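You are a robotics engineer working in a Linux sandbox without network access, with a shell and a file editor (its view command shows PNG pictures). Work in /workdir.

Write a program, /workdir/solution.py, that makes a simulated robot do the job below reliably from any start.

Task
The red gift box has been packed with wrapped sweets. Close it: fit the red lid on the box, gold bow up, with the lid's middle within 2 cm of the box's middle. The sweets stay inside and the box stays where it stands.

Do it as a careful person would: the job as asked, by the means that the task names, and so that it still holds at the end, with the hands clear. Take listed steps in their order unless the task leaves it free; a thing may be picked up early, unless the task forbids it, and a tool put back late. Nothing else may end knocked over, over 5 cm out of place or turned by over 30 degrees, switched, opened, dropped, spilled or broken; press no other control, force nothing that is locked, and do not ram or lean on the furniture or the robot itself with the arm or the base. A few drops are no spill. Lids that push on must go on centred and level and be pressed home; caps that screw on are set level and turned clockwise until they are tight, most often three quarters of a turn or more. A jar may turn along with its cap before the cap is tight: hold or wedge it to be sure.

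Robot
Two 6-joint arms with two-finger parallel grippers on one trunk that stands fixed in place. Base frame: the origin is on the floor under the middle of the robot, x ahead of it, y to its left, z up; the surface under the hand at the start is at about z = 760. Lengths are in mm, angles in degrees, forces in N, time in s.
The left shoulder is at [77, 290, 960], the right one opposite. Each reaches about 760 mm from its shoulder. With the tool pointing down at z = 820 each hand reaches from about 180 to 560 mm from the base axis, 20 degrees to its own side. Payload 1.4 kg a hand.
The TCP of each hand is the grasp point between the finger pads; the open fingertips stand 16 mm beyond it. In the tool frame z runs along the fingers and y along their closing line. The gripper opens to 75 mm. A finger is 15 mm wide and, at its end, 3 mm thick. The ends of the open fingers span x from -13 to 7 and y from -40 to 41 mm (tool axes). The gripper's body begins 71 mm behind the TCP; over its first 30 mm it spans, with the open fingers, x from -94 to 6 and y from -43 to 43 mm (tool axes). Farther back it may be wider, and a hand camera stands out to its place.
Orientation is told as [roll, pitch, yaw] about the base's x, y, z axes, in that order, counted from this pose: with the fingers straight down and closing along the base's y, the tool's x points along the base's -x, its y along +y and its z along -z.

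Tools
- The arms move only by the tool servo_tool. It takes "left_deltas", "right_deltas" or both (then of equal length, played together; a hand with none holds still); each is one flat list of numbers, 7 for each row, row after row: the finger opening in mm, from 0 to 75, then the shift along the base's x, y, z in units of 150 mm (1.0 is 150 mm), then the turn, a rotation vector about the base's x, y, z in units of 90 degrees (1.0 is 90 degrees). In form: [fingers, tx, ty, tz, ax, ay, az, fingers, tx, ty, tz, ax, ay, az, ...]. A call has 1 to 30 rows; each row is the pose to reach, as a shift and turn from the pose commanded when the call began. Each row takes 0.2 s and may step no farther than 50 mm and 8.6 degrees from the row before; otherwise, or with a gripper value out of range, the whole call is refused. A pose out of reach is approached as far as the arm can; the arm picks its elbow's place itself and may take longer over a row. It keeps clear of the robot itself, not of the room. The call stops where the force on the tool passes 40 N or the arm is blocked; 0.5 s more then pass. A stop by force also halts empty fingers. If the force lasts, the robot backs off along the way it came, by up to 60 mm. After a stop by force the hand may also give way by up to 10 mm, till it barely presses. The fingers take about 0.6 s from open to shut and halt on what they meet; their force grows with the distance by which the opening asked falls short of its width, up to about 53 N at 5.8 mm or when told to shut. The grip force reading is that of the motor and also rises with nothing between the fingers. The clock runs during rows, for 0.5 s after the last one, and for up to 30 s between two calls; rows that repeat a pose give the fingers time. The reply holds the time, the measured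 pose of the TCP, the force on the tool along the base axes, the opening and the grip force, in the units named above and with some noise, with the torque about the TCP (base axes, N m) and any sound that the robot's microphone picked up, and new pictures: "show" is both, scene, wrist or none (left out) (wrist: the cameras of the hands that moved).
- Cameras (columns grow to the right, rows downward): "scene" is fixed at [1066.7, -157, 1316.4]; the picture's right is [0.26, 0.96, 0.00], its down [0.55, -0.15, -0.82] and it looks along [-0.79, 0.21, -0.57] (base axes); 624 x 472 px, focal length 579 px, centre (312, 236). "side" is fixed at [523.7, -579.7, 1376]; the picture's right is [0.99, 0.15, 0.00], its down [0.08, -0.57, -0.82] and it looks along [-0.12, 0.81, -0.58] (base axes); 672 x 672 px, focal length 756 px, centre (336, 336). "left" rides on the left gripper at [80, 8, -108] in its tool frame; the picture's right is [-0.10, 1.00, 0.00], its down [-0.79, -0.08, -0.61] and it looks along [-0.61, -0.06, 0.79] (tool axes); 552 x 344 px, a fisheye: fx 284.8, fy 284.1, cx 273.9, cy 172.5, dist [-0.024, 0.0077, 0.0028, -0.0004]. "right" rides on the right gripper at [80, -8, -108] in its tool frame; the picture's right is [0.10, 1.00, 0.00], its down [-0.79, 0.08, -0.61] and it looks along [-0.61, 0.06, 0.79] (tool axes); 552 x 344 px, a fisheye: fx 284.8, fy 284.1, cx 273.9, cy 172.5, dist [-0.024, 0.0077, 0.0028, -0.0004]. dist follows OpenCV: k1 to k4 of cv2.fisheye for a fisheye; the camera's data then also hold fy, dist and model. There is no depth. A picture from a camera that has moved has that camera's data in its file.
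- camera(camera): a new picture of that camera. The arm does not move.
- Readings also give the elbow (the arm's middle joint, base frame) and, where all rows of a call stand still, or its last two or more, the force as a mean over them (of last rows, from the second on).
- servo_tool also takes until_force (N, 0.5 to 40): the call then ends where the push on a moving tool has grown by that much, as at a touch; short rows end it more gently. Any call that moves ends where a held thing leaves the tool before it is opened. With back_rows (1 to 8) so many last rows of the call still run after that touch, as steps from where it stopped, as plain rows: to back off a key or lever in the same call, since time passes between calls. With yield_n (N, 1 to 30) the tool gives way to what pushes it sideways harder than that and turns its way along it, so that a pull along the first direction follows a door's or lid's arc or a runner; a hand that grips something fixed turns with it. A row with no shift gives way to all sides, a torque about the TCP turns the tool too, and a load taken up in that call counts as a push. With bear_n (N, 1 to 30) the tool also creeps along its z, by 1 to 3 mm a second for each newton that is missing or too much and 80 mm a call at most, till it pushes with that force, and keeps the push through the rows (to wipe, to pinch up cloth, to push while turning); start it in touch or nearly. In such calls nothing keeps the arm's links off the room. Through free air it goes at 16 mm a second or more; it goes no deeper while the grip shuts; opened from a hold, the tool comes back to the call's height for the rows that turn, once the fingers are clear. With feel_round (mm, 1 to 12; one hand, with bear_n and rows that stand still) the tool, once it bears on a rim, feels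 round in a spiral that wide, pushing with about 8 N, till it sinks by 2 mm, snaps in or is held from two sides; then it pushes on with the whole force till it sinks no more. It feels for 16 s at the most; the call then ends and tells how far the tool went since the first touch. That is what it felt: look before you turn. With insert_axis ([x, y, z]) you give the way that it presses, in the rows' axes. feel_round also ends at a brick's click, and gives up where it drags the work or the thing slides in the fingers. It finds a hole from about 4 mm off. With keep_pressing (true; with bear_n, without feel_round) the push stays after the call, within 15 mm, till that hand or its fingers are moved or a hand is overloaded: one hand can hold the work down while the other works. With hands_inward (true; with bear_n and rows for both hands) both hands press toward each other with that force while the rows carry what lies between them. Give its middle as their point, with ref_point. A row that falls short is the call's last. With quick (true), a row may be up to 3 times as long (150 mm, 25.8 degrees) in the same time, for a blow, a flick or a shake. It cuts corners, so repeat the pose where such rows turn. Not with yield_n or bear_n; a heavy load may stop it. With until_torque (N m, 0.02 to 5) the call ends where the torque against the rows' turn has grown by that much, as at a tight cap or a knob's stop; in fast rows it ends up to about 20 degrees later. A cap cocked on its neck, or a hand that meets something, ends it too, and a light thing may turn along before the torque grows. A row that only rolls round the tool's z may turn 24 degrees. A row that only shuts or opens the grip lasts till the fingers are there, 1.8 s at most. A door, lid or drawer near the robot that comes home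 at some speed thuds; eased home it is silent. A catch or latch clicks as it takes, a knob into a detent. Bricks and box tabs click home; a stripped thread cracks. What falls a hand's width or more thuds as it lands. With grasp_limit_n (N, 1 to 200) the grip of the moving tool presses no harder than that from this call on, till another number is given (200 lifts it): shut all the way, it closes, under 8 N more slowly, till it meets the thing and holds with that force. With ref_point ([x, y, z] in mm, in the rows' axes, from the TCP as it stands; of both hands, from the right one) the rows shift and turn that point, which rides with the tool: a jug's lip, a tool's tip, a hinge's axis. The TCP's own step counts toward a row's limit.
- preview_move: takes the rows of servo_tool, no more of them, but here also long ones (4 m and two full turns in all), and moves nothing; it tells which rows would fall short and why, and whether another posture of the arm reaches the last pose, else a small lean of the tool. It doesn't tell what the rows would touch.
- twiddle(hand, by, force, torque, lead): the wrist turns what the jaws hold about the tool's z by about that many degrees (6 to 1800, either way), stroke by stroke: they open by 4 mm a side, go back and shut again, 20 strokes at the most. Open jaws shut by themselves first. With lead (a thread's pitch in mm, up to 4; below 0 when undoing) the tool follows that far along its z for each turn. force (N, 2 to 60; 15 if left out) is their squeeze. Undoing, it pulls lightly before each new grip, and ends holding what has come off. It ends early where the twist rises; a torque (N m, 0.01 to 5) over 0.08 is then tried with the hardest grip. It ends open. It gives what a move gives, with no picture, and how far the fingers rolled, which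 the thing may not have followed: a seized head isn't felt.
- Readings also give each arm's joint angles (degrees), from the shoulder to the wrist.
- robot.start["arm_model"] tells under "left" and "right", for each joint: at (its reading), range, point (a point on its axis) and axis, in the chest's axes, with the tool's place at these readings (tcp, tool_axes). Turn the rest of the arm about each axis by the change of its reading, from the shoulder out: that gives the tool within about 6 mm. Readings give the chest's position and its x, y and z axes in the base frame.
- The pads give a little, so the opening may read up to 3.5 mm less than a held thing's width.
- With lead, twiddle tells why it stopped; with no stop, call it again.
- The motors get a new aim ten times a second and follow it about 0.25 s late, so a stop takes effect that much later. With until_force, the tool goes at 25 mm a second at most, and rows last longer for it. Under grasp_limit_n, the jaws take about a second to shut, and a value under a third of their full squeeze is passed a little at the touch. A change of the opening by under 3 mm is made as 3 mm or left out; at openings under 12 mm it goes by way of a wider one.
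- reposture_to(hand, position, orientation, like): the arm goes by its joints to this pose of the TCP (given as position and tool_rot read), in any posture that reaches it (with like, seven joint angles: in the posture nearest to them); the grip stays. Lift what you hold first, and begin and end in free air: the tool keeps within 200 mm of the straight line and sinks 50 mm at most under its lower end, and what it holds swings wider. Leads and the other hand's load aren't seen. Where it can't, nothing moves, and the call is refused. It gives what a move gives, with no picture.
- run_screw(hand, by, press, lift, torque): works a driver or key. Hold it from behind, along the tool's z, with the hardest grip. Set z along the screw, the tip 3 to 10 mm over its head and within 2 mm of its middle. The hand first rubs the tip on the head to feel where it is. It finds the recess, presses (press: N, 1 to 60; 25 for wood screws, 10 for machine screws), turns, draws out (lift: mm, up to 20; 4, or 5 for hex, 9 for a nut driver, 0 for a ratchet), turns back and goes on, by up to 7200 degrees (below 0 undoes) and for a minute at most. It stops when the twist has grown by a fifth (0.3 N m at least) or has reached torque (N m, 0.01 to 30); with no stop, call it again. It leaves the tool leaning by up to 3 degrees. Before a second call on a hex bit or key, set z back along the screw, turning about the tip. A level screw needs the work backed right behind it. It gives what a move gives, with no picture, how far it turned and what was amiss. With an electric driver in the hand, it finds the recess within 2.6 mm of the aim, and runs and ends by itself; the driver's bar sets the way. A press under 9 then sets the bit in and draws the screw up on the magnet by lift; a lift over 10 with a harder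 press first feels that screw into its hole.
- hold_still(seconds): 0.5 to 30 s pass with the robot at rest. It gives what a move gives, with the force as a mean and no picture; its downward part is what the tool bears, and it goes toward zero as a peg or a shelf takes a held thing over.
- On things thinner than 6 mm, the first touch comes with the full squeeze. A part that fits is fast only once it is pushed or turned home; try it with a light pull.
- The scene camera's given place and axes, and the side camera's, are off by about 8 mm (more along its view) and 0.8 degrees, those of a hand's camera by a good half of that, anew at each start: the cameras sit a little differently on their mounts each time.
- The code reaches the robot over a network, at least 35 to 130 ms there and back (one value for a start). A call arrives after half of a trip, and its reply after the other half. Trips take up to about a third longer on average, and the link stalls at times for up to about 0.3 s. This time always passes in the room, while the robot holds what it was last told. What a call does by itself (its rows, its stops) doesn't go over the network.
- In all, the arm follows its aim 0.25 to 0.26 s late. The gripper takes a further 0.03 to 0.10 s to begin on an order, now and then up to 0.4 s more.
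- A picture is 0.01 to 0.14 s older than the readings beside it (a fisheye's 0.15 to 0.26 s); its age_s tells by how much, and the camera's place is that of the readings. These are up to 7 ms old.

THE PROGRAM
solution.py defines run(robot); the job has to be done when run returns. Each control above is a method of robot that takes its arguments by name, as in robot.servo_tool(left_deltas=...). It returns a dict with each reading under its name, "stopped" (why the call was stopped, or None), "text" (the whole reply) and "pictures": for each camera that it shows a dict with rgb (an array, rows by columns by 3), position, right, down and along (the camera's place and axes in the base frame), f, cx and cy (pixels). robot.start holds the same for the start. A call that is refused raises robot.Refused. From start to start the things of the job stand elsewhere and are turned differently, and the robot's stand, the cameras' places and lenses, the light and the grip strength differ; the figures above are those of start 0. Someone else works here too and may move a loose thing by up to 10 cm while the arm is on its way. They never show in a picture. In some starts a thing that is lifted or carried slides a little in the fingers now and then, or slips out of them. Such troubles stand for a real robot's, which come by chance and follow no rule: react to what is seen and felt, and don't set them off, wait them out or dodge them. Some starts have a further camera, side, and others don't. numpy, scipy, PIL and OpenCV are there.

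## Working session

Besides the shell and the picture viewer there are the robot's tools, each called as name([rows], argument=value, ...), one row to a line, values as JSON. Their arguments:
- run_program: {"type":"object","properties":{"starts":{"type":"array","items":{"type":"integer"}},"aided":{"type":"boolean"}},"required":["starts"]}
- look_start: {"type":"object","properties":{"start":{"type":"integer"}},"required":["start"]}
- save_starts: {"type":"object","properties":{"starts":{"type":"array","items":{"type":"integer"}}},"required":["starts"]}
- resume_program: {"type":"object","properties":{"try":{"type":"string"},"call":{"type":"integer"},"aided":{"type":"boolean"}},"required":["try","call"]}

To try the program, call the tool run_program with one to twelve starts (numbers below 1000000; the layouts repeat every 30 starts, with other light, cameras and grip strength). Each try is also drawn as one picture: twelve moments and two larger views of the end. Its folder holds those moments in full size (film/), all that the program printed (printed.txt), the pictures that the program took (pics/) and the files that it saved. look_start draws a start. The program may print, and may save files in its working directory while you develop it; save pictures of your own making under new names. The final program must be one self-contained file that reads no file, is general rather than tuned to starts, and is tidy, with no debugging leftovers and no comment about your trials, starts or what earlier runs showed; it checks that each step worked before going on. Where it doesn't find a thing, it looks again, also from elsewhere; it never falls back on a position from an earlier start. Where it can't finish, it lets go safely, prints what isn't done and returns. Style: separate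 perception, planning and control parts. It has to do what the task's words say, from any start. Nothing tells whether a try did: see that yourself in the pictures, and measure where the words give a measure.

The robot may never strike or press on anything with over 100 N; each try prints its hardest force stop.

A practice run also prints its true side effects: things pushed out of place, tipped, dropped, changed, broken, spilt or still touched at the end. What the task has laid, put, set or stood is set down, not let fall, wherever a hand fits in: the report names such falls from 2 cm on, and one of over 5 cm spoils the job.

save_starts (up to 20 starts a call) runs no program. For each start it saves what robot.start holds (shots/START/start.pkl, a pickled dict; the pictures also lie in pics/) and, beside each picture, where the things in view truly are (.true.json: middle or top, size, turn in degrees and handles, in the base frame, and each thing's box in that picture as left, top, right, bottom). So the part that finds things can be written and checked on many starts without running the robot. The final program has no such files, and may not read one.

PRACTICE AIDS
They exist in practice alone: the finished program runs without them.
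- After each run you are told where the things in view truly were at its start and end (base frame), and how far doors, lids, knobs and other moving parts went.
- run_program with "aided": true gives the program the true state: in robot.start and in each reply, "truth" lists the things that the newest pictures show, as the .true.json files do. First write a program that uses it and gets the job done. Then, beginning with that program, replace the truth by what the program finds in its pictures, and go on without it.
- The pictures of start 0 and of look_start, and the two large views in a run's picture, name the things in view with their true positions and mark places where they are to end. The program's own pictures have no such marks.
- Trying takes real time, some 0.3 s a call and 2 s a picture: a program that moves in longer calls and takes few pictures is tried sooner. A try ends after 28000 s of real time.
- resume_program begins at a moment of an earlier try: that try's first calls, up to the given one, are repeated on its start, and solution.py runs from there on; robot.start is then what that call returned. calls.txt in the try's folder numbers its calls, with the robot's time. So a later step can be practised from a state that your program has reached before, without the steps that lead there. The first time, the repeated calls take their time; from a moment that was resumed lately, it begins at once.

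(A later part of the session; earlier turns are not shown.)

View /workdir/viz/scene_a.png

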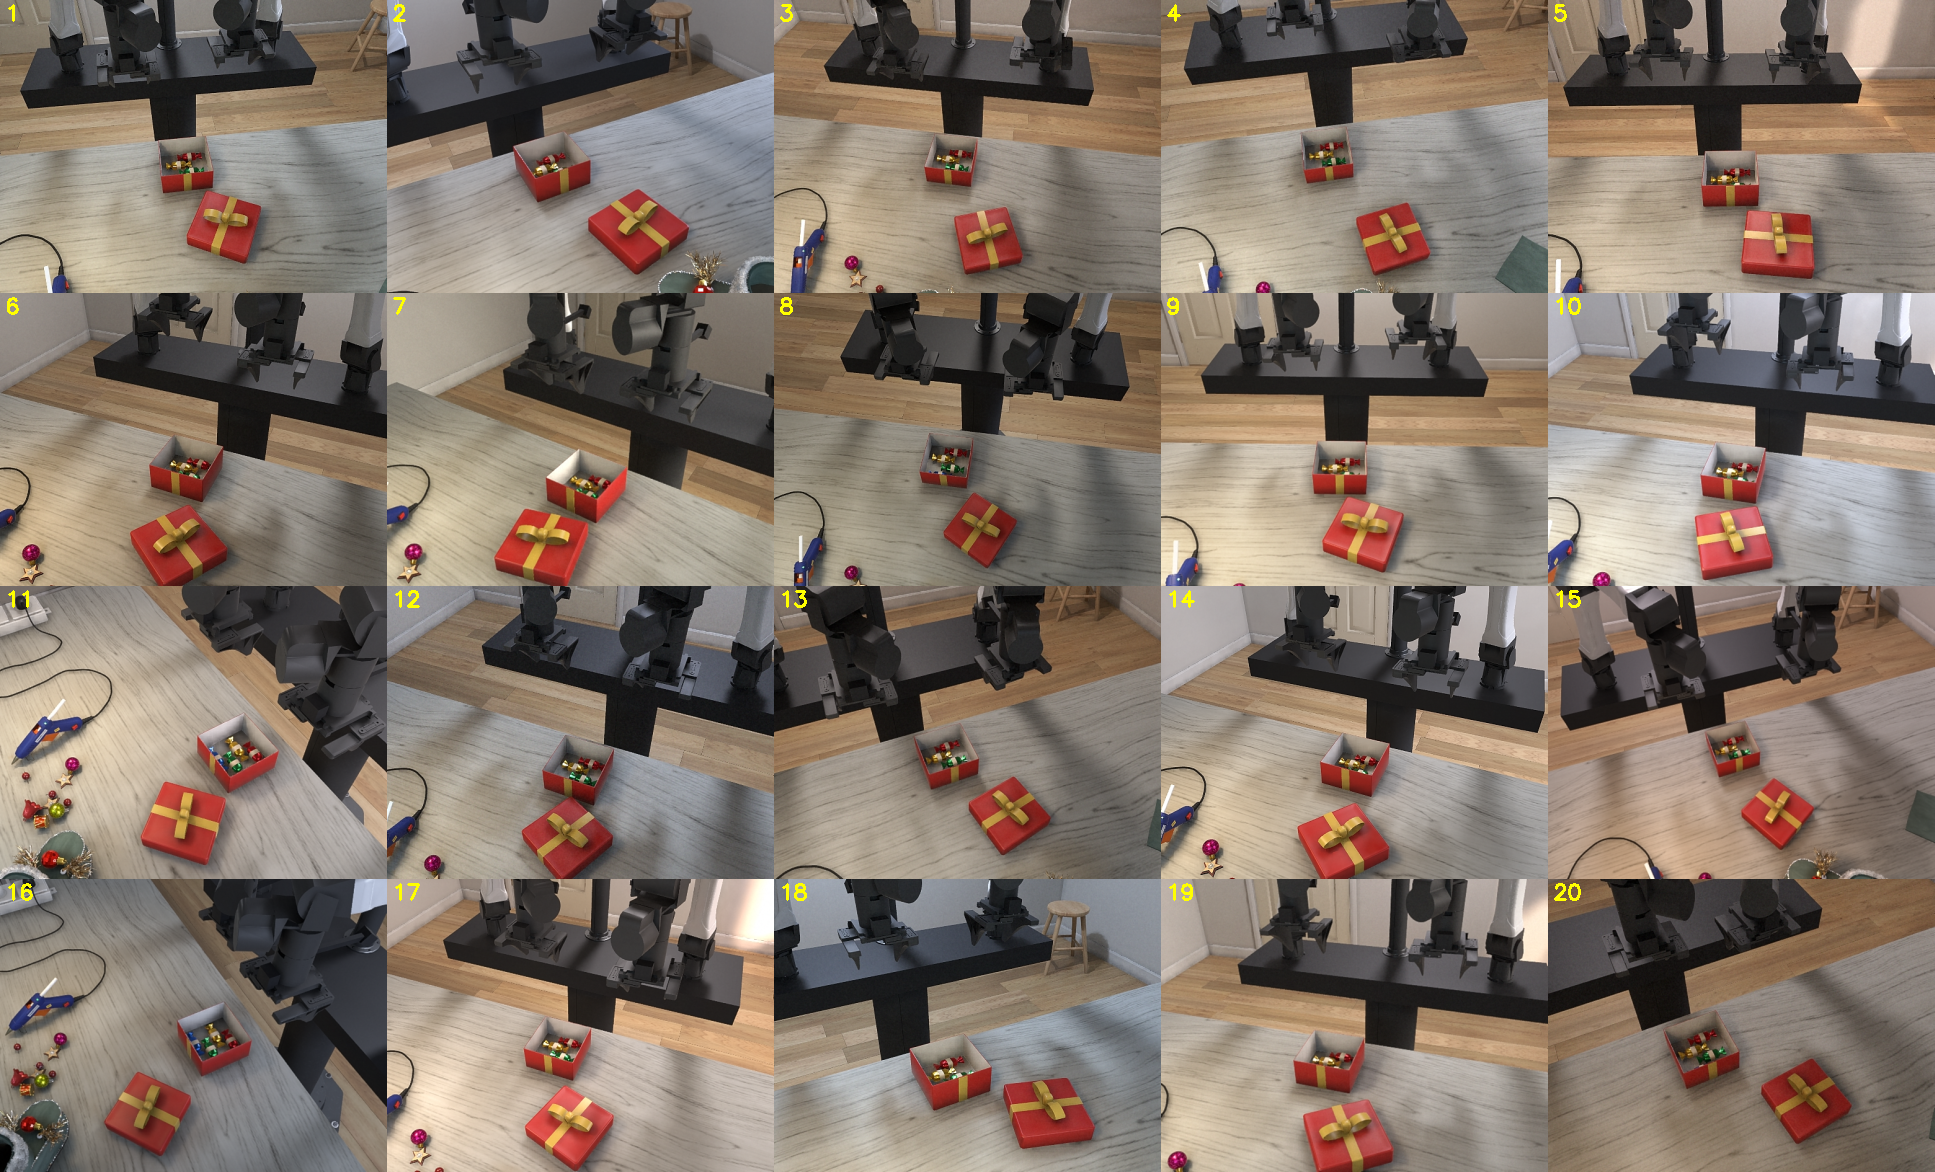

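View /workdir/viz/z0.png

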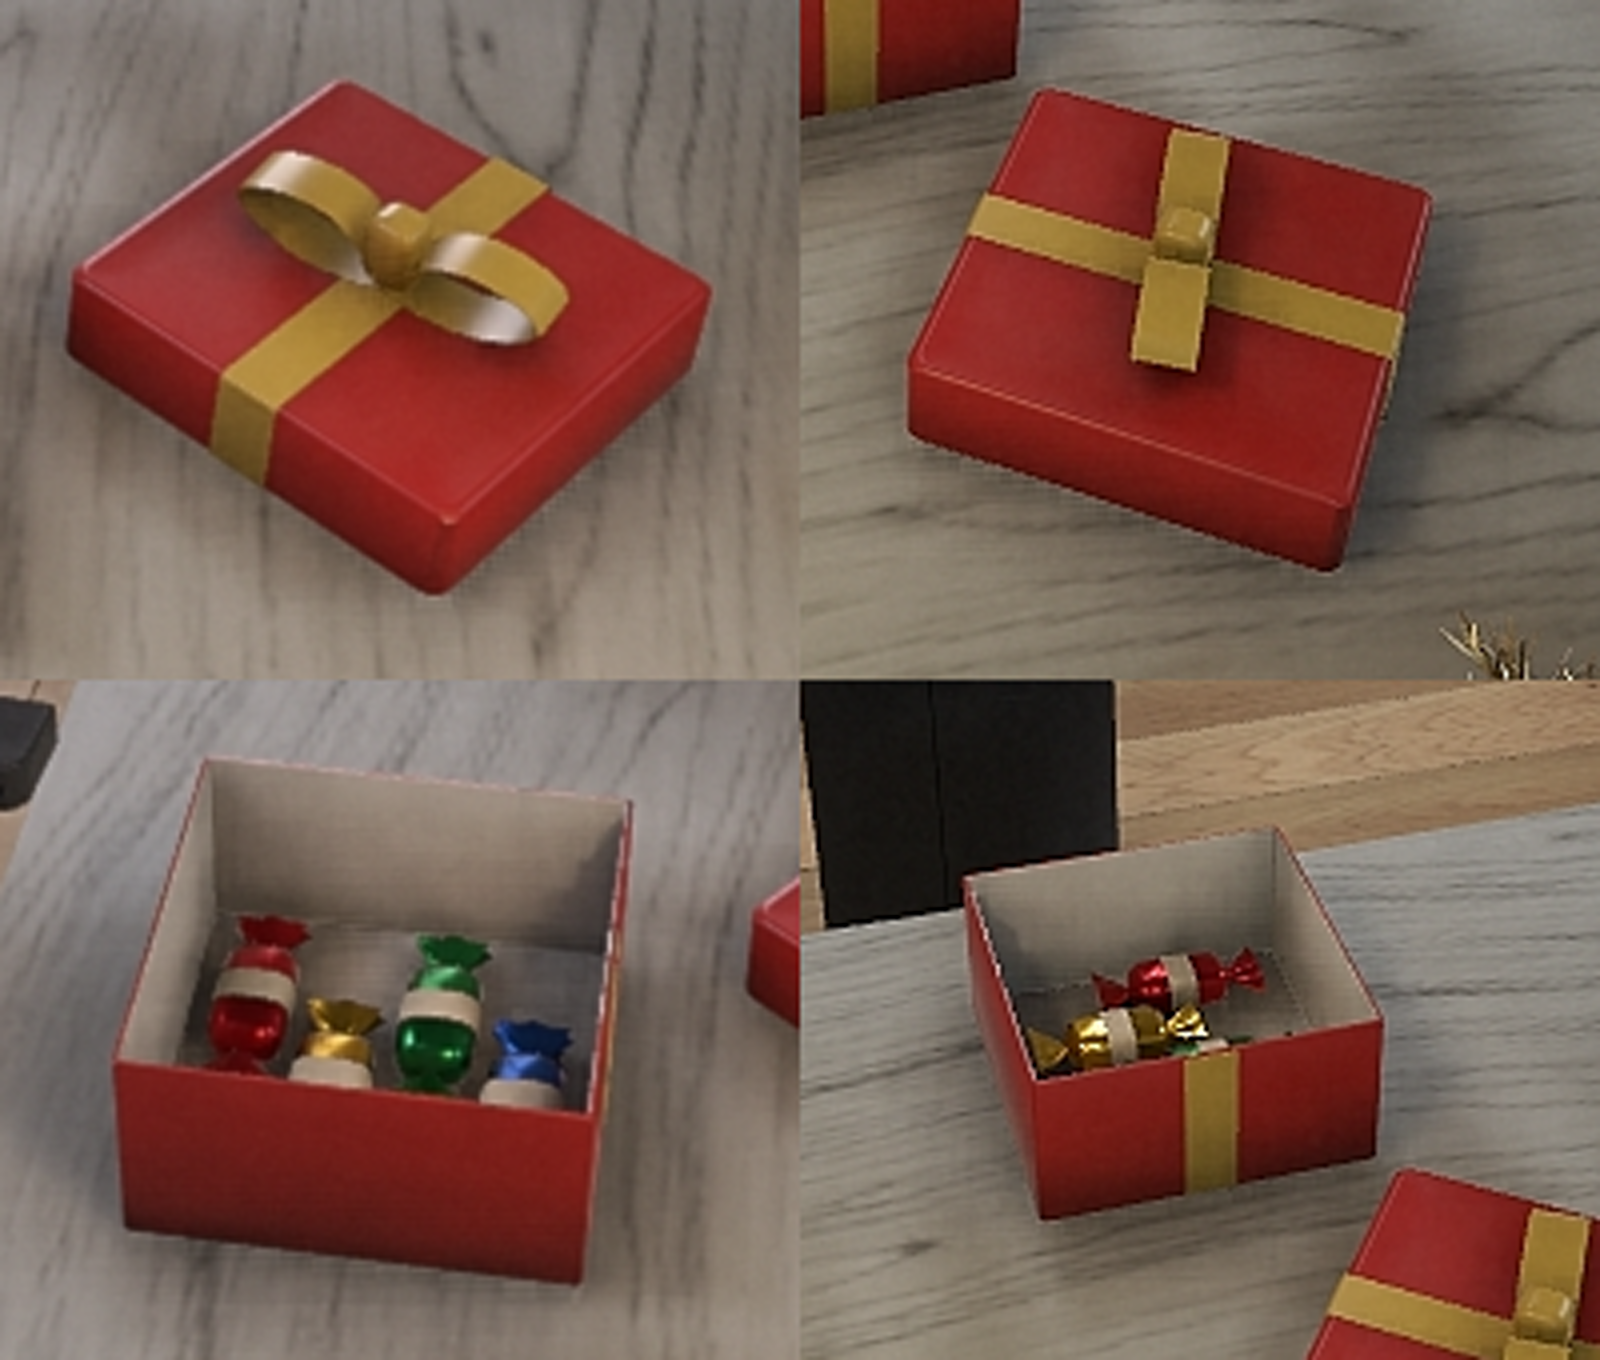

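```bash
cd /workdir; mkdir -p dev; cat > dev/kin.py <<'E'
import numpy as np
from scipy.spatial.transform import Rotation as Rot
R0=np.diag([-1.,1,-1])
def rotv(v): return Rot.from_rotvec(np.asarray(v,float)).as_matrix()
def rot(axis,deg): return rotv(np.asarray(axis,float)/np.linalg.norm(axis)*np.radians(deg))
def rpy(a): return Rot.from_euler('xyz',a,degrees=True).as_matrix()@R0
def pose(R,p):
    T=np.eye(4);T[:3,:3]=R;T[:3,3]=p;return T
class Chain:
    def __init__(s,start,hand):
        m=start['arm_model'][hand]
        k=[i for i,a in enumerate(m['axis']) if np.linalg.norm(a)>0.5]
        s.k=k
        C=np.array(start['chest axes']).T; c=np.array(start['chest position'])
        s.at=np.array(m['at'])[k]; s.rng=np.array(m['range'])[k]
        s.pt=np.array(m['point'])[k]@C.T+c; s.ax=np.array(m['axis'])[k]@C.T
        s.ax/=np.linalg.norm(s.ax,axis=1)[:,None]
        s.T0=pose(Rot.from_matrix(C@np.array(m['tool_axes']).T).as_matrix(),C@np.array(m['tcp'])+c)
    def fk(s,q,full=False):
        T=np.eye(4);P=[];A=[]
        Rs=Rot.from_rotvec(s.ax*np.radians(q-s.at)[:,None]).as_matrix()
        for R,p,a in zip(Rs,s.pt,s.ax):
            P.append(T[:3,:3]@p+T[:3,3]);A.append(T[:3,:3]@a)
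            T=T@pose(R,p-R@p)
        T=T@s.T0
        return (T,np.array(P),np.array(A)) if full else T
    def ik(s,G,q=None,it=40):
        q=s.at.copy() if q is None else q.copy()
        lo=s.rng[:,0].copy();hi=s.rng[:,1].copy(); lo[2]=16
        for _ in range(it):
            T,P,A=s.fk(q,True)
            e=np.r_[G[:3,3]-T[:3,3],200*Rot.from_matrix(G[:3,:3]@T[:3,:3].T).as_rotvec()]
            if np.linalg.norm(e)<0.2: return q
            J=np.vstack([np.cross(A,T[:3,3]-P).T,200*A.T])
            d=np.degrees(np.linalg.solve(J.T@J+25*np.eye(6),J.T@e))
            q=np.clip(q+d*min(1,25/np.abs(d).max()),lo,hi)
        return None
def grip_rot(heading,tilt,lean=0):
    return rot([0,0,1],heading)@rot([1,0,0],lean)@rot([0,1,0],-tilt)@R0
E
cat > dev/feas.py <<'E'
import pickle,json,glob,sys
sys.path.insert(0,'dev')
from kin import *
def truth(i):
    th={}
    for f in glob.glob(f'shots/{i}/pics/*.true.json'):
        for t in json.load(open(f))['things']: th.setdefault(t['name'],t)
    return th['box lid'],th['gift box']
if __name__=='__main__':
  for i in range(30):
    s=pickle.load(open(f'shots/{i}/start.pkl','rb'));l,b=truth(i)
    out=[]
    for h in('left','right'):
        c=Chain(s,h)
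        for hd in (l['yaw'],l['yaw']+180):
            hd=(hd+180)%360-180
            for t in sorted(range(-70,71,5),key=abs):
                q=c.ik(pose(grip_rot(hd,t),[*l['centre'][:2],803]))
                if q is not None and q[2]>32:
                    out.append(f'{h[0]} hd{hd:.0f} t{t} q{np.round(q).astype(int)}');break
    print(i,l['centre'][:2],l['yaw'],out)
E
time python3 dev/feas.py; python3 -c "
import pickle,sys
sys.path.insert(0,'dev')
from kin import *
for i in (3,8,13,26):
  s=pickle.load(open(f'shots/{i}/start.pkl','rb'))
  for h in ('left','right'):
    R=rpy(s[h+'_tool_rot']);p=s['pictures'][h]
    print(s[h+'_position'],s[h+'_tool_rot'],np.round(R.T@(p['position']-s[h+'_position']),1),np.round(R.T@p['along'],3),np.round(R.T@p['right'],3),p['f'],p['fy'],p['cx'],p['cy'],p['dist'],p['rgb'].shape)
  print([(c,p['f'],p['rgb'].shape) for c,p in s['pictures'].items()], s['chest position'])
"
```

```text
0 [624.0, 67.0] 142.0 ['l hd-38 t35 q[ 21  67  46  34  80 -14]']
1 [613.0, 67.0] 62.0 ['r hd62 t50 q[ 29  76  35  25  65 -23]']
2 [610.0, 17.0] 100.0 ['l hd-80 t50 q[ 19  75  33  42  48 -49]']
3 [646.0, 169.0] -69.0 ['l hd-69 t50 q[  4  71  42  41  46 -54]', 'l hd111 t-30 q[  2  76  35  57  63 116]']
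4 [729.0, 70.0] 9.0 ['l hd9 t65 q[ 25  82  33   5 120  16]']
5 [660.0, 141.0] -7.0 ['l hd-7 t35 q[16 70 39 36 95  7]']
6 [629.0, 66.0] -34.0 ['l hd-34 t35 q[ 21  68  43  35  83 -11]']
7 [559.0, 16.0] -75.0 ['l hd-75 t30 q[ 26  68  40  51  68 -45]']
8 [606.0, 59.0] 63.0 ['r hd63 t50 q[ 28  71  43  21  64 -24]']
9 [665.0, 54.0] 69.0 []
10 [616.0, -14.0] 24.0 ['l hd24 t60 q[ 39  78  33  31 141  45]', 'r hd24 t35 q[28 72 35 38 92  3]']
11 [560.0, 72.0] -139.0 ['l hd-139 t-10 q[  32   70   37   69  100 -108]', 'l hd41 t30 q[ 29  69  38  62 118  67]', 'r hd41 t35 q[36 71 37 37 87 -4]']
12 [600.0, 43.0] -116.0 ['r hd64 t45 q[ 28  72  39  30  65 -27]']
13 [578.0, 127.0] 11.0 ['l hd11 t20 q[ 19  65  44  53 100  29]', 'r hd11 t55 q[ 45  73  42  14 117  21]']
14 [643.0, 105.0] -39.0 ['l hd-39 t35 q[ 16  70  39  38  77 -19]']
15 [604.0, 45.0] -62.0 ['l hd-62 t35 q[ 21  70  38  44  68 -35]']
16 [586.0, 140.0] -144.0 ['l hd36 t25 q[ 20  66  42  56 110  53]', 'r hd36 t55 q[41 72 47  6 94  3]']
17 [566.0, 150.0] 74.0 ['r hd74 t60 q[ 35  74  44   8  57 -22]']
18 [650.0, 69.0] -17.0 ['l hd-17 t40 q[22 68 46 26 93  4]']
19 [622.0, 41.0] -56.0 ['l hd-56 t40 q[ 21  69  43  34  68 -28]']
20 [579.0, 143.0] 5.0 ['l hd5 t20 q[17 63 49 49 97 21]', 'r hd5 t60 q[ 47  80  33  16 126  25]']
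21 [683.0, 144.0] -42.0 ['l hd-42 t45 q[ 10  71  41  28  68 -24]']
22 [681.0, 78.0] -32.0 ['l hd-32 t45 q[ 18  74  37  25  80 -10]']
23 [611.0, 92.0] -24.0 ['l hd-24 t30 q[20 64 49 37 88 -3]']
24 [605.0, 55.0] -134.0 ['r hd46 t45 q[ 31  70  45  21  80 -11]']
25 [619.0, 111.0] 3.0 ['l hd3 t30 q[ 20  67  43  42 101  21]', 'r hd3 t65 q[ 43  79  38   5 126  20]']
26 [646.0, 10.0] -82.0 []
27 [685.0, 13.0] 139.0 ['l hd-41 t55 q[ 22  75  40  12  74 -11]']
28 [530.0, 35.0] -2.0 ['l hd-2 t15 q[29 71 33 63 97 27]', 'r hd-2 t30 q[ 38  66  44  46 109  36]']
29 [662.0, 3.0] 170.0 ['l hd-10 t50 q[ 29  73  40  18 104  13]', 'r hd-10 t60 q[ 34  76  40  13 127  26]']
[313.3, 241.4, 1029.8] [0.0, -0.3, 0.1] [  79.9    7.1 -107.9] [-0.61  -0.06   0.791] [-0.097  0.995  0.   ] 284.8 284.1 273.9 172.5 [-0.024   0.0077  0.0028 -0.0004] (344, 552, 3)
[319.2, -92.6, 968.2] [0.1, 0.2, 0.2] [  79.9   -8.  -107.4] [-0.609  0.06   0.791] [ 0.098  0.995 -0.001] 284.8 284.1 273.9 172.5 [-0.024   0.0077  0.0028 -0.0004] (344, 552, 3)
[('scene', 514.9, (472, 624, 3)), ('right', 284.8, (344, 552, 3)), ('left', 284.8, (344, 552, 3)), ('side', 923.2, (672, 672, 3))] [0.1, 0.1, 960.0]
[304.5, 135.5, 968.3] [-0.3, 0.2, 0.0] [  79.4    8.6 -108.6] [-0.609 -0.059  0.791] [-0.097  0.995 -0.   ] 284.8 284.1 273.9 172.5 [-0.024   0.0077  0.0028 -0.0004] (344, 552, 3)
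[298.2, -148.1, 968.2] [0.4, 0.1, 0.0] [  79.6   -8.3 -107.5] [-0.609  0.06   0.791] [0.098 0.995 0.   ] 284.8 284.1 273.9 172.5 [-0.024   0.0077  0.0028 -0.0004] (344, 552, 3)
[('scene', 517.9, (472, 624, 3)), ('right', 284.8, (344, 552, 3)), ('left', 284.8, (344, 552, 3)), ('side', 923.2, (672, 672, 3))] [-0.0, 0.2, 960.2]
[343.6, 199.1, 968.7] [0.3, -0.7, 0.0] [  79.5    8.4 -108.2] [-0.609 -0.059  0.791] [-0.097  0.995 -0.   ] 284.8 284.1 273.9 172.5 [-0.024   0.0077  0.0028 -0.0004] (344, 552, 3)
[317.6, -101.2, 968.8] [0.6, -0.1, 0.1] [  79.7   -7.8 -107.5] [-0.609  0.06   0.791] [ 0.098  0.995 -0.   ] 284.8 284.1 273.9 172.5 [-0.024   0.0077  0.0028 -0.0004] (344, 552, 3)
[('scene', 559.6, (472, 624, 3)), ('right', 284.8, (344, 552, 3)), ('left', 284.8, (344, 552, 3)), ('side', 923.2, (672, 672, 3))] [-0.2, -0.2, 959.8]
[256.5, 96.4, 1001.9] [0.0, -0.4, -0.2] [  80.6    8.  -108. ] [-0.611 -0.058  0.79 ] [-0.097  0.995 -0.001] 284.8 284.1 273.9 172.5 [-0.024   0.0077  0.0028 -0.0004] (344, 552, 3)
[251.5, -103.6, 1017.8] [0.4, 0.2, 0.1] [  79.8   -7.4 -107.6] [-0.61   0.061  0.79 ] [ 0.098  0.995 -0.001] 284.8 284.1 273.9 172.5 [-0.024   0.0077  0.0028 -0.0004] (344, 552, 3)
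[('scene', 648.4, (472, 624, 3)), ('right', 284.8, (344, 552, 3)), ('left', 284.8, (344, 552, 3)), ('side', 909.8, (672, 672, 3))] [-0.0, -0.2, 959.8]
real	0m20.645s
user	0m20.224s
sys	0m0.220s
```

```bash
cd /workdir; cat > dev/mot.py <<'E'
import pickle
class H:
    def __init__(s,robot,hand):
        s.r=robot;s.h=hand;s.last=robot.start;s.grip=s.last[hand+'_grip_width'];s.cmd=s.T()
    def T(s): return pose(rpy(s.last[s.h+'_tool_rot']),s.last[s.h+'_position'])
    def step(s,d,w,speed=40,turn=7,hold=0,grip=None,**kw):
        if grip is not None: s.grip=grip
        d=np.array(d,float);w=np.array(w,float)
        n=int(max(1,np.ceil(np.linalg.norm(d)/speed),np.ceil(np.linalg.norm(w)/turn)))
        rows=[]
        for k in list(range(1,n+1))+[n]*hold:
            rows+=[s.grip,*(d*k/n/150),*(w*k/n/90)]
        s.last=s.r.servo_tool(**{s.h+'_deltas':[float(x) for x in rows]},**kw)
        s.cmd=pose(rotv(np.radians(w))@s.cmd[:3,:3],s.cmd[:3,3]+d)
        T=s.T()
        L=s.last;h=s.h
        print(h,'t',L['t'],'d',np.round(d,1),'w',np.round(w,1),'pos',L[h+'_position'],'lag',np.round(T[:3,3]-s.cmd[:3,3],1),np.round(np.degrees(Rot.from_matrix(T[:3,:3]@s.cmd[:3,:3].T).as_rotvec()),1),'F',L[h+'_wrist_force'],'g',L[h+'_grip_width'],L[h+'_grip_force'],L['stopped'])
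        return s.last
    def err(s,G):
        T=s.T();return G[:3,3]-T[:3,3],np.degrees(Rot.from_matrix(G[:3,:3]@T[:3,:3].T).as_rotvec())
    def go(s,G,n=1,**kw):
        for _ in range(n):
            d,w=s.err(G);s.step(d,w,**kw)
LOG=[]
def snap(robot,tag,cams=('scene','side','left','right')):
    P={};tr={}
    for c in cams:
        if c in robot.start['pictures']:
            r=robot.camera(camera=c);P[c]=r['pictures'][c]
            for t in r.get('truth',[]) or []: tr[t['name']]=t
    rec={k:v for k,v in r.items() if k!='pictures'};rec['pictures']=P;rec['tag']=tag;rec['tr']=tr
    LOG.append(rec);pickle.dump(LOG,open('log.pkl','wb'))
    print(tag,[(k,v['centre'],v['yaw'],v['tilt']) for k,v in tr.items() if k in('box lid','gift box')])
    return rec
E
cat > dev/e1.py <<'E'
def run(robot):
    print(robot.start.get('truth'))
    tr={t['name']:t for t in robot.start['truth']}
    l=tr['box lid'];b=tr['gift box']
    L=H(robot,'left');Rr=H(robot,'right')
    hd=(l['yaw']+90)%180-90
    R=grip_rot(hd,38)
    c=np.array([*l['centre'][:2],803.])
    snap(robot,'start')
    L.go(pose(grip_rot(hd,20),c+[-100,60,150]),2)
    snap(robot,'far')
    L.go(pose(R,c+[0,0,90]-30*R[:,2]),2)
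    snap(robot,'pre')
    L.go(pose(R,c+[0,0,40]),3,grip=50)
    snap(robot,'pre2')
    print(L.last['text'])
E
cat dev/kin.py dev/mot.py dev/e1.py > solution.py
```

```text
(no output)
```

run_program(starts=[0], aided=true)

```text
start 0: the program ran to its end; ended at 10 s after 23 calls; force stops 0; side effects: none; picture: runs/003_start0/film.png
truly, at the start (base frame, mm): box lid middle [624.0, 67.0, 786.0], turned 142.0 degrees; gift box middle [440.0, 0.0, 791.0], turned -90.0 degrees; wrapped sweet middle [401.0, 15.0, 772.0], turned -90.0 degrees; wrapped sweet middle [427.0, -15.0, 772.0], turned -90.0 degrees; wrapped sweet middle [453.0, 15.0, 772.0], turned -90.0 degrees; wrapped sweet middle [479.0, -15.0, 772.0], turned -90.0 degrees
truly, at the end (base frame, mm): box lid middle [624.0, 67.0, 786.0], turned 142.0 degrees; gift box middle [440.0, 0.0, 791.0], turned -90.0 degrees; wrapped sweet middle [479.0, -15.0, 772.0], turned -90.0 degrees; wrapped sweet middle [453.0, 15.0, 772.0], turned -90.0 degrees; gold fir sprig middle [813.0, 69.0, 834.0], turned -138.0 degrees; wrapped sweet middle [427.0, -15.0, 772.0], turned -90.0 degrees; mirror bauble middle [844.0, 43.0, 834.0], turned 140.0 degrees; wrapped sweet middle [401.0, 15.0, 772.0], turned -90.0 degrees; frosted craft berry middle [788.0, -89.0, 768.0], turned -104.0 degrees; glitter bauble middle [809.0, -78.0, 775.0], turned 173.0 degrees; velvet boot ornament middle [876.0, 69.0, 826.0], turned -138.0 degrees; wooden star middle [772.0, -144.0, 765.0], turned -170.0 degrees; glitter bauble middle [749.0, -163.0, 775.0], turned 41.0 degrees; drum ornament middle [845.0, -72.0, 773.0], turned -25.0 degrees; frosted craft berry middle [809.0, -123.0, 768.0],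 turned -29.0 degrees; bell ornament middle [858.0, -107.0, 778.0], turned 27.0 degrees
w': -90.0, 'tilt': 0, 'foot_top_z': [764.0, 780.0]}, {'name': 'wrapped sweet', 'centre': [453.0, 15.0, 772.0], 'size': [61.0, 21.0, 16.0], 'yaw': -90.0, 'tilt': 0, 'foot_top_z': [764.0, 780.0]}, {'name': 'wrapped sweet', 'centre': [479.0, -15.0, 772.0], 'size': [61.0, 21.0, 16.0], 'yaw': -90.0, 'tilt': 0, 'foot_top_z': [764.0, 780.0]}]
start [('box lid', [624.0, 67.0, 786.0], 142.0, 0), ('gift box', [440.0, 0.0, 791.0], -90.0, 0)]
left t 2.6 d [214.3   0.9 -15.8] w [ -6.6 -18.8 -37.4] pos [523.5, 125.1, 958.1] lag [-0.5 -1.9  5.1] [-0.  -0.4  0.1] F [-12.1, 4.7, -5.5] g 75.0 0.0 None
left t 3.4 d [ 0.5  1.9 -5.1] w [ 0.   0.4 -0.1] pos [524.3, 126.8, 952.2] lag [-0.2 -2.1  4.3] [ 0.  -0.4  0.2] F [5.9, -2.8, 3.1] g 75.0 0.1 None
far [('box lid', [624.0, 67.0, 786.0], 142.0, 0), ('gift box', [440.0, 0.0, 791.0], -90.0, 0)]
left t 5.1 d [ 85.1 -48.4 -35.6] w [-11.1 -14.1  -0.1] pos [609.2, 80.8, 919.0] lag [-0.4  0.3  6.7] [ 0.3 -0.7 -0.4] F [5.3, -2.8, 2.0] g 75.0 0.1 None
left t 6.0 d [ 0.2 -2.4 -2.4] w [-0.4  0.3  0.6] pos [610.1, 78.8, 917.2] lag [0.2 0.8 7.2] [-0.  -0.9 -0.2] F [1.1, -0.6, 1.8] g 75.0 0.0 None
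pre [('box lid', [624.0, 67.0, 786.0], 142.0, 0), ('gift box', [440.0, 0.0, 791.0], -90.0, 0)]
left t 7.5 d [ 13.9 -11.8 -74.2] w [ 0.4  0.2 -0.2] pos [626.3, 68.3, 845.1] lag [2.5 2.1 9.3] [-0.3 -0.7 -0.1] F [2.6, -0.3, 2.8] g 49.9 0.1 None
left t 8.4 d [-2.3 -1.3 -2.1] w [ 0.2 -0.2 -0.1] pos [623.1, 66.0, 837.4] lag [1.6 1.1 3.7] [-0.1 -0.4 -0.2] F [10.0, -4.3, 0.2] g 49.9 0.0 None
left t 9.3 d [0.9 1.  5.6] w [-0.1 -0.3  0.1] pos [620.8, 66.7, 835.5] lag [-1.6  0.8 -3.8] [ 0.3  0.5 -0.2] F [-10.7, 3.7, -1.3] g 49.9 0.1 None
pre2 [('box lid', [624.0, 67.0, 786.0], 142.0, 0), ('gift box', [440.0, 0.0, 791.0], -90.0, 0)]
t: 9.3
left_position: [620.8, 66.7, 835.5]
left_tool_rot: [-0.3, -37.0, -37.8]
left_wrist_force: [-10.7, 3.7, -1.3]
left_torque: [-0.05, -0.03, -0.06]
left_grip_width: 49.9
left_grip_force: 0.1
left_joint angles: [20.7, 61.4, 0.0, 49.6, 33.4, 79.4, -13.9]
left_elbow: [296.0, 211.1, 1085.9]
right_position: [309.9, -122.0, 968.8]
right_tool_rot: [0.5, -0.1, 0.2]
right_wrist_force: [-0.2, -0.2, 0.2]
right_torque: [0.02, -0.01, 0.0]
right_grip_width: 75.0
right_grip_force: 0.1
right_joint angles: [31.0, 15.4, 0.0, 89.6, 74.7, 89.6, 30.8]
right_elbow: [137.1, -254.0, 1215.0]
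left joints allow a turn about the tool's z of: [100.0, -130.0]
chest position: [0.1, -0.3, 960.2]
chest axes: [[1.0, 0.0, 0.0], [0.0, 1.0, 0.0], [0.0, 0.0, 1.0]]
```

```bash
cd /workdir; ls runs/003_start0 runs/003_start0/pics | head -60; cat runs/003_start0/calls.txt | cut -c1-200 | head -8; cat > dev/show.py <<'E'
import pickle,sys,numpy as np,cv2,glob
def grid(ims,cols,out):
    h=max(i.shape[0] for i in ims); w=max(i.shape[1] for i in ims)
    rows=(len(ims)+cols-1)//cols
    M=np.zeros((rows*h,cols*w,3),np.uint8)
    for k,im in enumerate(ims):
        M[k//cols*h:k//cols*h+im.shape[0],k%cols*w:k%cols*w+im.shape[1]]=im
    cv2.imwrite(out,M)
if __name__=='__main__':
    L=pickle.load(open(sys.argv[1]+'/log.pkl','rb'))
    sc=float(sys.argv[2]);cols=int(sys.argv[3]);ims=[]
    for a in sys.argv[4:]:
        k,c=a.split(':')[:2];im=L[int(k)]['pictures'][c]['rgb'][:,:,::-1]
        s=sc
        if a.count(':')==2:
            x,y,w,h,s=map(float,a.split(':')[2].split(','));im=im[int(y):int(y+h),int(x):int(x+w)]
        im=cv2.resize(im,None,fx=s,fy=s,interpolation=cv2.INTER_CUBIC)
        cv2.putText(im,f"{k} {L[int(k)]['tag']} {c}",(5,20),0,0.6,(0,255,255),2);ims.append(im)
    grid(ims,cols,'viz/o.png')
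E
python3 dev/show.py runs/003_start0 1.5 2 1:left 2:left 3:left 3:side:330,230,340,300,1.7
```

```text
runs/003_start0:
calls.txt
film
film.png
log.pkl
pics
printed.txt
solution.py

runs/003_start0/pics:
000_left.json
000_left.png
000_right.json
000_right.png
000_scene.json
000_scene.png
000_side.json
000_side.png
001_scene.json
001_scene.png
002_side.json
002_side.png
003_left.json
003_left.png
004_right.json
004_right.png
007_scene.json
007_scene.png
008_side.json
008_side.png
009_left.json
009_left.png
010_right.json
010_right.png
013_scene.json
013_scene.png
014_side.json
014_side.png
015_left.json
015_left.png
016_right.json
016_right.png
020_scene.json
020_scene.png
021_side.json
021_side.png
022_left.json
022_left.png
023_right.json
023_right.png
1 0.1 s camera
2 0.2 s camera
3 0.4 s camera
4 0.5 s camera
5 2.6 s servo_tool
6 3.4 s servo_tool
7 3.5 s camera
8 3.6 s camera
```

View /workdir/viz/o.png

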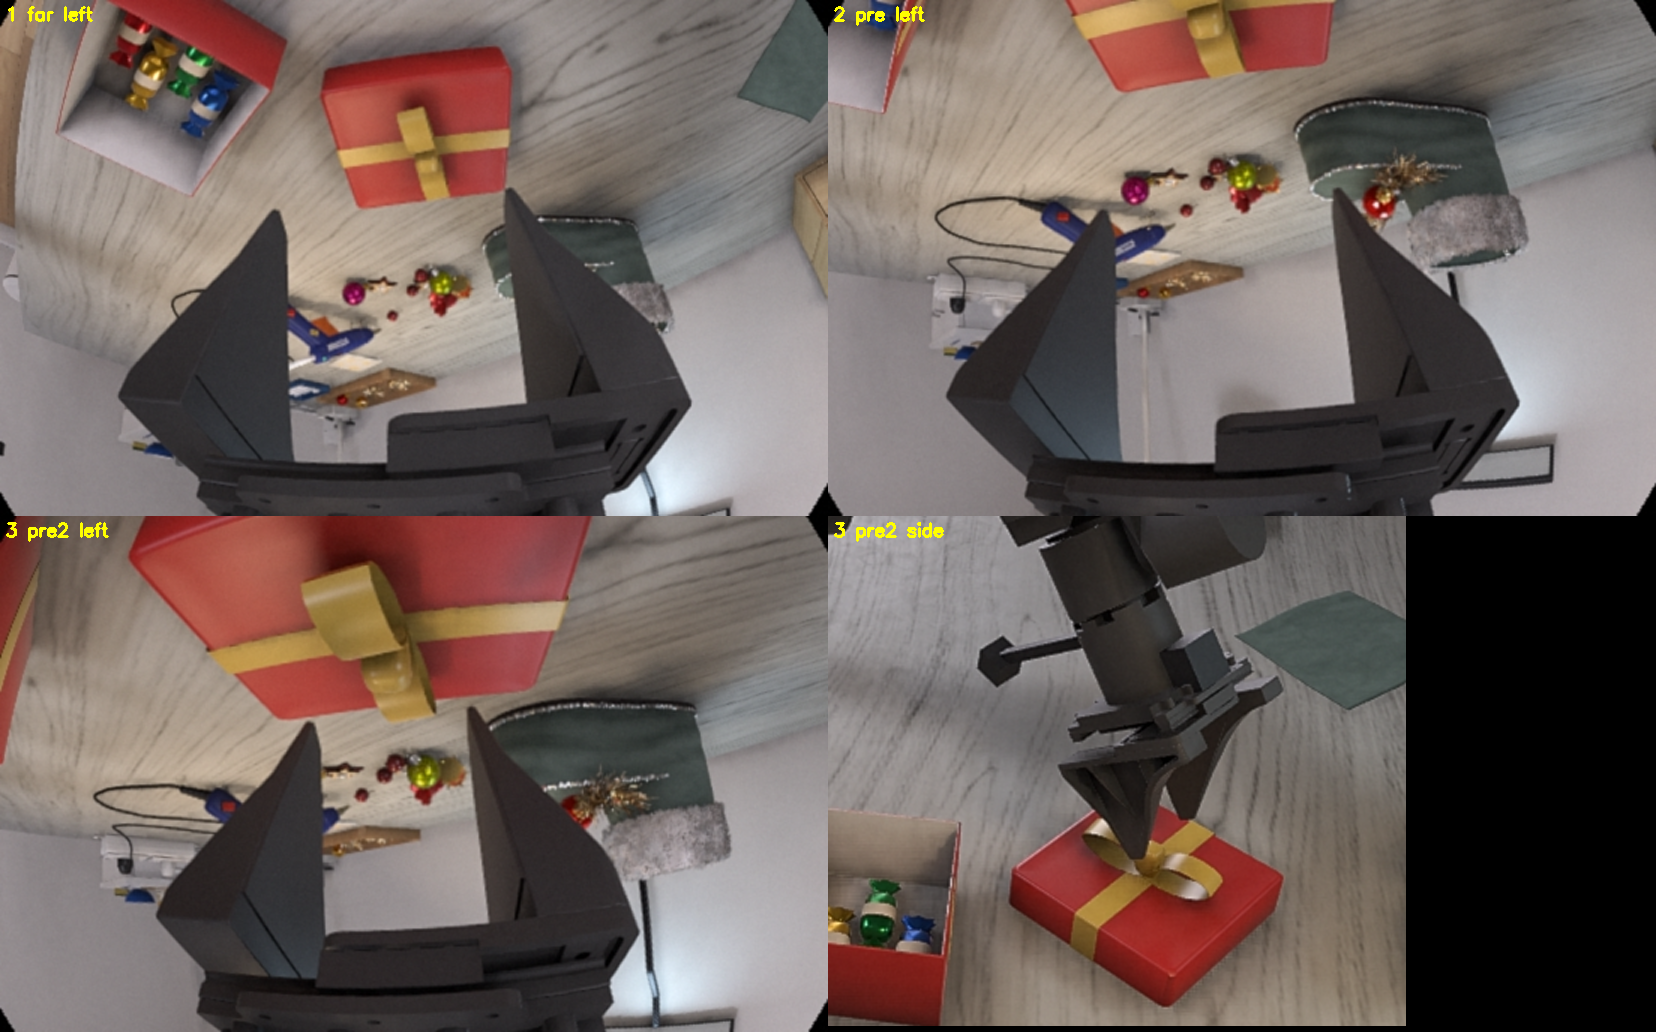

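```bash
cd /workdir; python3 - <<'E'
s=open('dev/mot.py').read()
s=s.replace("s.cmd=s.T()\n","s.cmd=s.T();s.c=Chain(robot.start,hand);s.cmd=s.c.T0.copy();s.qc=s.c.at.copy()\n",1)
s=s.replace("        return s.last\n","""        q=np.array(L[h+'_joint angles'])[s.c.k];qc=s.c.ik(s.cmd,q)
        if qc is not None:
            print('      dqc',np.round(qc-s.qc,1),'q-qc',np.round(q-qc,1),'q',q);s.qc=qc
        return s.last
""",1)
open('dev/mot.py','w').write(s)
E
cat > dev/e2.py <<'E'
def run(robot):
    tr={t['name']:t for t in robot.start['truth']}
    l=tr['box lid'];b=tr['gift box']
    L=H(robot,'left');Rr=H(robot,'right')
    hd=(l['yaw']+90)%180-90
    R=grip_rot(hd,40)
    c=np.array([*l['centre'][:2],801.])-8*R[:,2]
    L.go(pose(R,c+[0,0,60]-40*R[:,2]),1,grip=45)
    L.go(pose(R,c+[0,0,30]),1,speed=15)
    snap(robot,'pre',('left',))
    L.go(pose(R,c),1,speed=8)
    snap(robot,'at')
    L.step([0,0,0],[0,0,0],grip=0,hold=2)
    snap(robot,'shut')
    L.step([0,0,40],[0,0,0],speed=15)
    snap(robot,'lift')
    L.step([0,0,55],[0,0,0],speed=15)
    Rr.go(pose(grip_rot(75,25),[400,-170,940]),1)
    R2=grip_rot(0,40)
    c2=np.array([*b['centre'][:2],801.+62+25])-8*R2[:,2]
    L.go(pose(R2,c2),1,speed=25)
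    snap(robot,'over')
    for d in ([0,0,-5],[0,0,-5],[2,0,0],[2,0,0],[2,0,0],[-2,0,0],[-2,0,0],[-2,0,0],[0,2,0],[0,2,0],[0,2,0],[0,-2,0],[0,-2,0],[0,-2,0],[0,0,5],[0,0,5]):
        L.step(d,[0,0,0])
    L.step([0,0,0],[0,0,0],hold=5)
    snap(robot,'over2')
    L.step([0,0,0],[0,0,0],hold=5)
E
cat dev/kin.py dev/mot.py dev/e2.py > solution.py
```

```text
(no output)
```

run_program(starts=[0], aided=true)

```text
start 0: the program ran to its end; ended at 35 s after 47 calls; force stops 0; side effects: none; picture: runs/004_start0/film.png
truly, at the start (base frame, mm): box lid middle [624.0, 67.0, 786.0], turned 142.0 degrees; gift box middle [440.0, 0.0, 791.0], turned -90.0 degrees; wrapped sweet middle [401.0, 15.0, 772.0], turned -90.0 degrees; wrapped sweet middle [427.0, -15.0, 772.0], turned -90.0 degrees; wrapped sweet middle [453.0, 15.0, 772.0], turned -90.0 degrees; wrapped sweet middle [479.0, -15.0, 772.0], turned -90.0 degrees
truly, at the end (base frame, mm): box lid middle [606.0, -13.0, 786.0], turned 144.0 degrees; gift box middle [440.0, 0.0, 791.0], turned -90.0 degrees; wrapped sweet middle [427.0, -15.0, 772.0], turned -90.0 degrees; wrapped sweet middle [453.0, 15.0, 772.0], turned -90.0 degrees; wrapped sweet middle [401.0, 15.0, 772.0], turned -90.0 degrees; wrapped sweet middle [479.0, -15.0, 772.0], turned -90.0 degrees; glue gun switch middle [706.0, -251.0, 782.0], turned to 12.0 degrees (shut -12.0, open 12.0); hot glue stick middle [747.0, -257.0, 834.0], turned 11.0 degrees; glitter bauble middle [749.0, -163.0, 775.0], turned 41.0 degrees; frosted craft berry middle [788.0, -89.0, 768.0], turned -104.0 degrees; wooden star middle [772.0, -144.0, 765.0], turned -170.0 degrees; gold fir sprig middle [813.0, 69.0, 834.0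], turned -138.0 degrees; glue gun trigger middle [764.0, -254.0, 788.0], turned to -0.0 degrees (shut 0.0, open 20.0); glue gun middle [758.0, -255.0, 800.0], turned 11.0 degrees; glitter bauble middle [809.0, -78.0, 775.0], turned 173.0 degrees; frosted craft berry middle [809.0, -123.0, 768.0], turned -29.0 degrees
truly, parts that move: glue gun switch turns from -12 (shut) to 12 (open) degrees: 12 at the start, 12 to 12 on the way, 12 at the end; glue gun trigger turns from 0 (shut) to 20 (open) degrees: -0 at the start, -0 to -0 on the way, -0 at the end
None
      dqc [-0.2 -0.3  0.5 -0.3 -0.1 -0.2] q-qc [-0.2  0.6 -0.3  0.2 -0.4 -0.2] q [ 44.9  29.1  93.3  26.8 117.2  37. ]
left t 25.8 d [0. 2. 0.] w [0. 0. 0.] pos [434.1, 2.0, 889.0] lag [-0.5  0.2 -5.7] [ 0.5  0.8 -0.2] F [4.4, -3.7, 0.1] g 0.0 41.1 None
      dqc [-0.2 -0.3  0.5 -0.3 -0.1 -0.2] q-qc [ 0.   0.8 -0.4  0.4 -0.3 -0. ] q [ 44.9  29.   93.7  26.7 117.2  37. ]
left t 26.6 d [0. 2. 0.] w [0. 0. 0.] pos [433.6, 3.8, 888.5] lag [-1.   0.  -6.2] [ 0.5  0.8 -0.1] F [3.6, -4.1, -0.1] g 0.0 40.6 None
      dqc [-0.2 -0.3  0.5 -0.3 -0.1 -0.2] q-qc [ 0.   0.9 -0.3  0.4 -0.2  0. ] q [ 44.7  28.8  94.3  26.4 117.2  36.9]
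left t 27.4 d [ 0. -2.  0.] w [0. 0. 0.] pos [432.6, 2.7, 888.5] lag [-2.   0.9 -6.2] [ 0.5  0.8 -0.2] F [0.9, -1.1, -0.2] g 0.0 41.0 None
      dqc [ 0.2  0.3 -0.5  0.3  0.1  0.2] q-qc [ 0.   0.6  0.2  0.1 -0.3 -0. ] q [ 44.9  28.8  94.3  26.4 117.2  37. ]
left t 28.2 d [ 0. -2.  0.] w [0. 0. 0.] pos [432.1, 1.8, 888.6] lag [-2.5  2.  -6.1] [ 0.5  0.8 -0.3] F [-3.1, 4.1, -1.6] g 0.0 40.7 None
      dqc [ 0.2  0.3 -0.5  0.3  0.1  0.2] q-qc [-0.1  0.3  0.5 -0.2 -0.4 -0.2] q [ 45.   28.8  94.2  26.4 117.2  37. ]
left t 29.1 d [ 0. -2.  0.] w [0. 0. 0.] pos [433.5, 0.5, 890.7] lag [-1.1  2.7 -4. ] [ 0.2  0.5 -0.3] F [-0.3, 3.1, -0.9] g 0.0 40.6 None
      dqc [ 0.2  0.3 -0.5  0.3  0.1  0.2] q-qc [-0.2 -0.   0.7 -0.4 -0.4 -0.4] q [ 45.1  28.8  93.9  26.4 117.3  37. ]
left t 29.9 d [0. 0. 5.] w [0. 0. 0.] pos [433.1, -0.0, 893.2] lag [-1.5  2.2 -6.5] [ 0.3  0.6 -0.3] F [-1.1, 2.0, -1.1] g 0.0 39.9 None
      dqc [-0.  -0.3 -0.7  1.  -0.   0. ] q-qc [-0.2  0.3  0.7 -0.5 -0.4 -0.3] q [ 45.1  28.8  93.2  27.3 117.3  37.1]
left t 30.7 d [0. 0. 5.] w [0. 0. 0.] pos [432.2, 0.9, 894.9] lag [-2.4  3.1 -9.8] [ 0.7  1.  -0.3] F [0.7, 1.3, -2.5] g 0.0 41.2 None
      dqc [-0.  -0.3 -0.7  1.  -0.   0. ] q-qc [-0.2  0.5  0.9 -0.5 -0.4 -0.3] q [ 45.1  28.7  92.7  28.4 117.3  37.1]
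left t 32.5 d [0. 0. 0.] w [0. 0. 0.] pos [432.3, 0.8, 895.0] lag [-2.3  3.  -9.7] [ 0.6  1.  -0.4] F [-0.1, 0.1, -2.9] g 0.0 41.2 None
      dqc [0. 0. 0. 0. 0. 0.] q-qc [-0.2  0.5  0.9 -0.5 -0.4 -0.3] q [ 45.1  28.7  92.7  28.4 117.3  37.1]
over2 [('box lid', [606.0, -13.0, 786.0], 144.0, 0), ('gift box', [440.0, 0.0, 791.0], -90.0, 0)]
left t 34.9 d [0. 0. 0.] w [0. 0. 0.] pos [432.3, 0.6, 895.3] lag [-2.3  2.8 -9.4] [ 0.6  0.9 -0.3] F [0.9, 1.1, -2.1] g 0.0 40.6 None
      dqc [0. 0. 0. 0. 0. 0.] q-qc [-0.2  0.5  0.9 -0.5 -0.4 -0.3] q [ 45.1  28.7  92.7  28.4 117.3  37.1]
```

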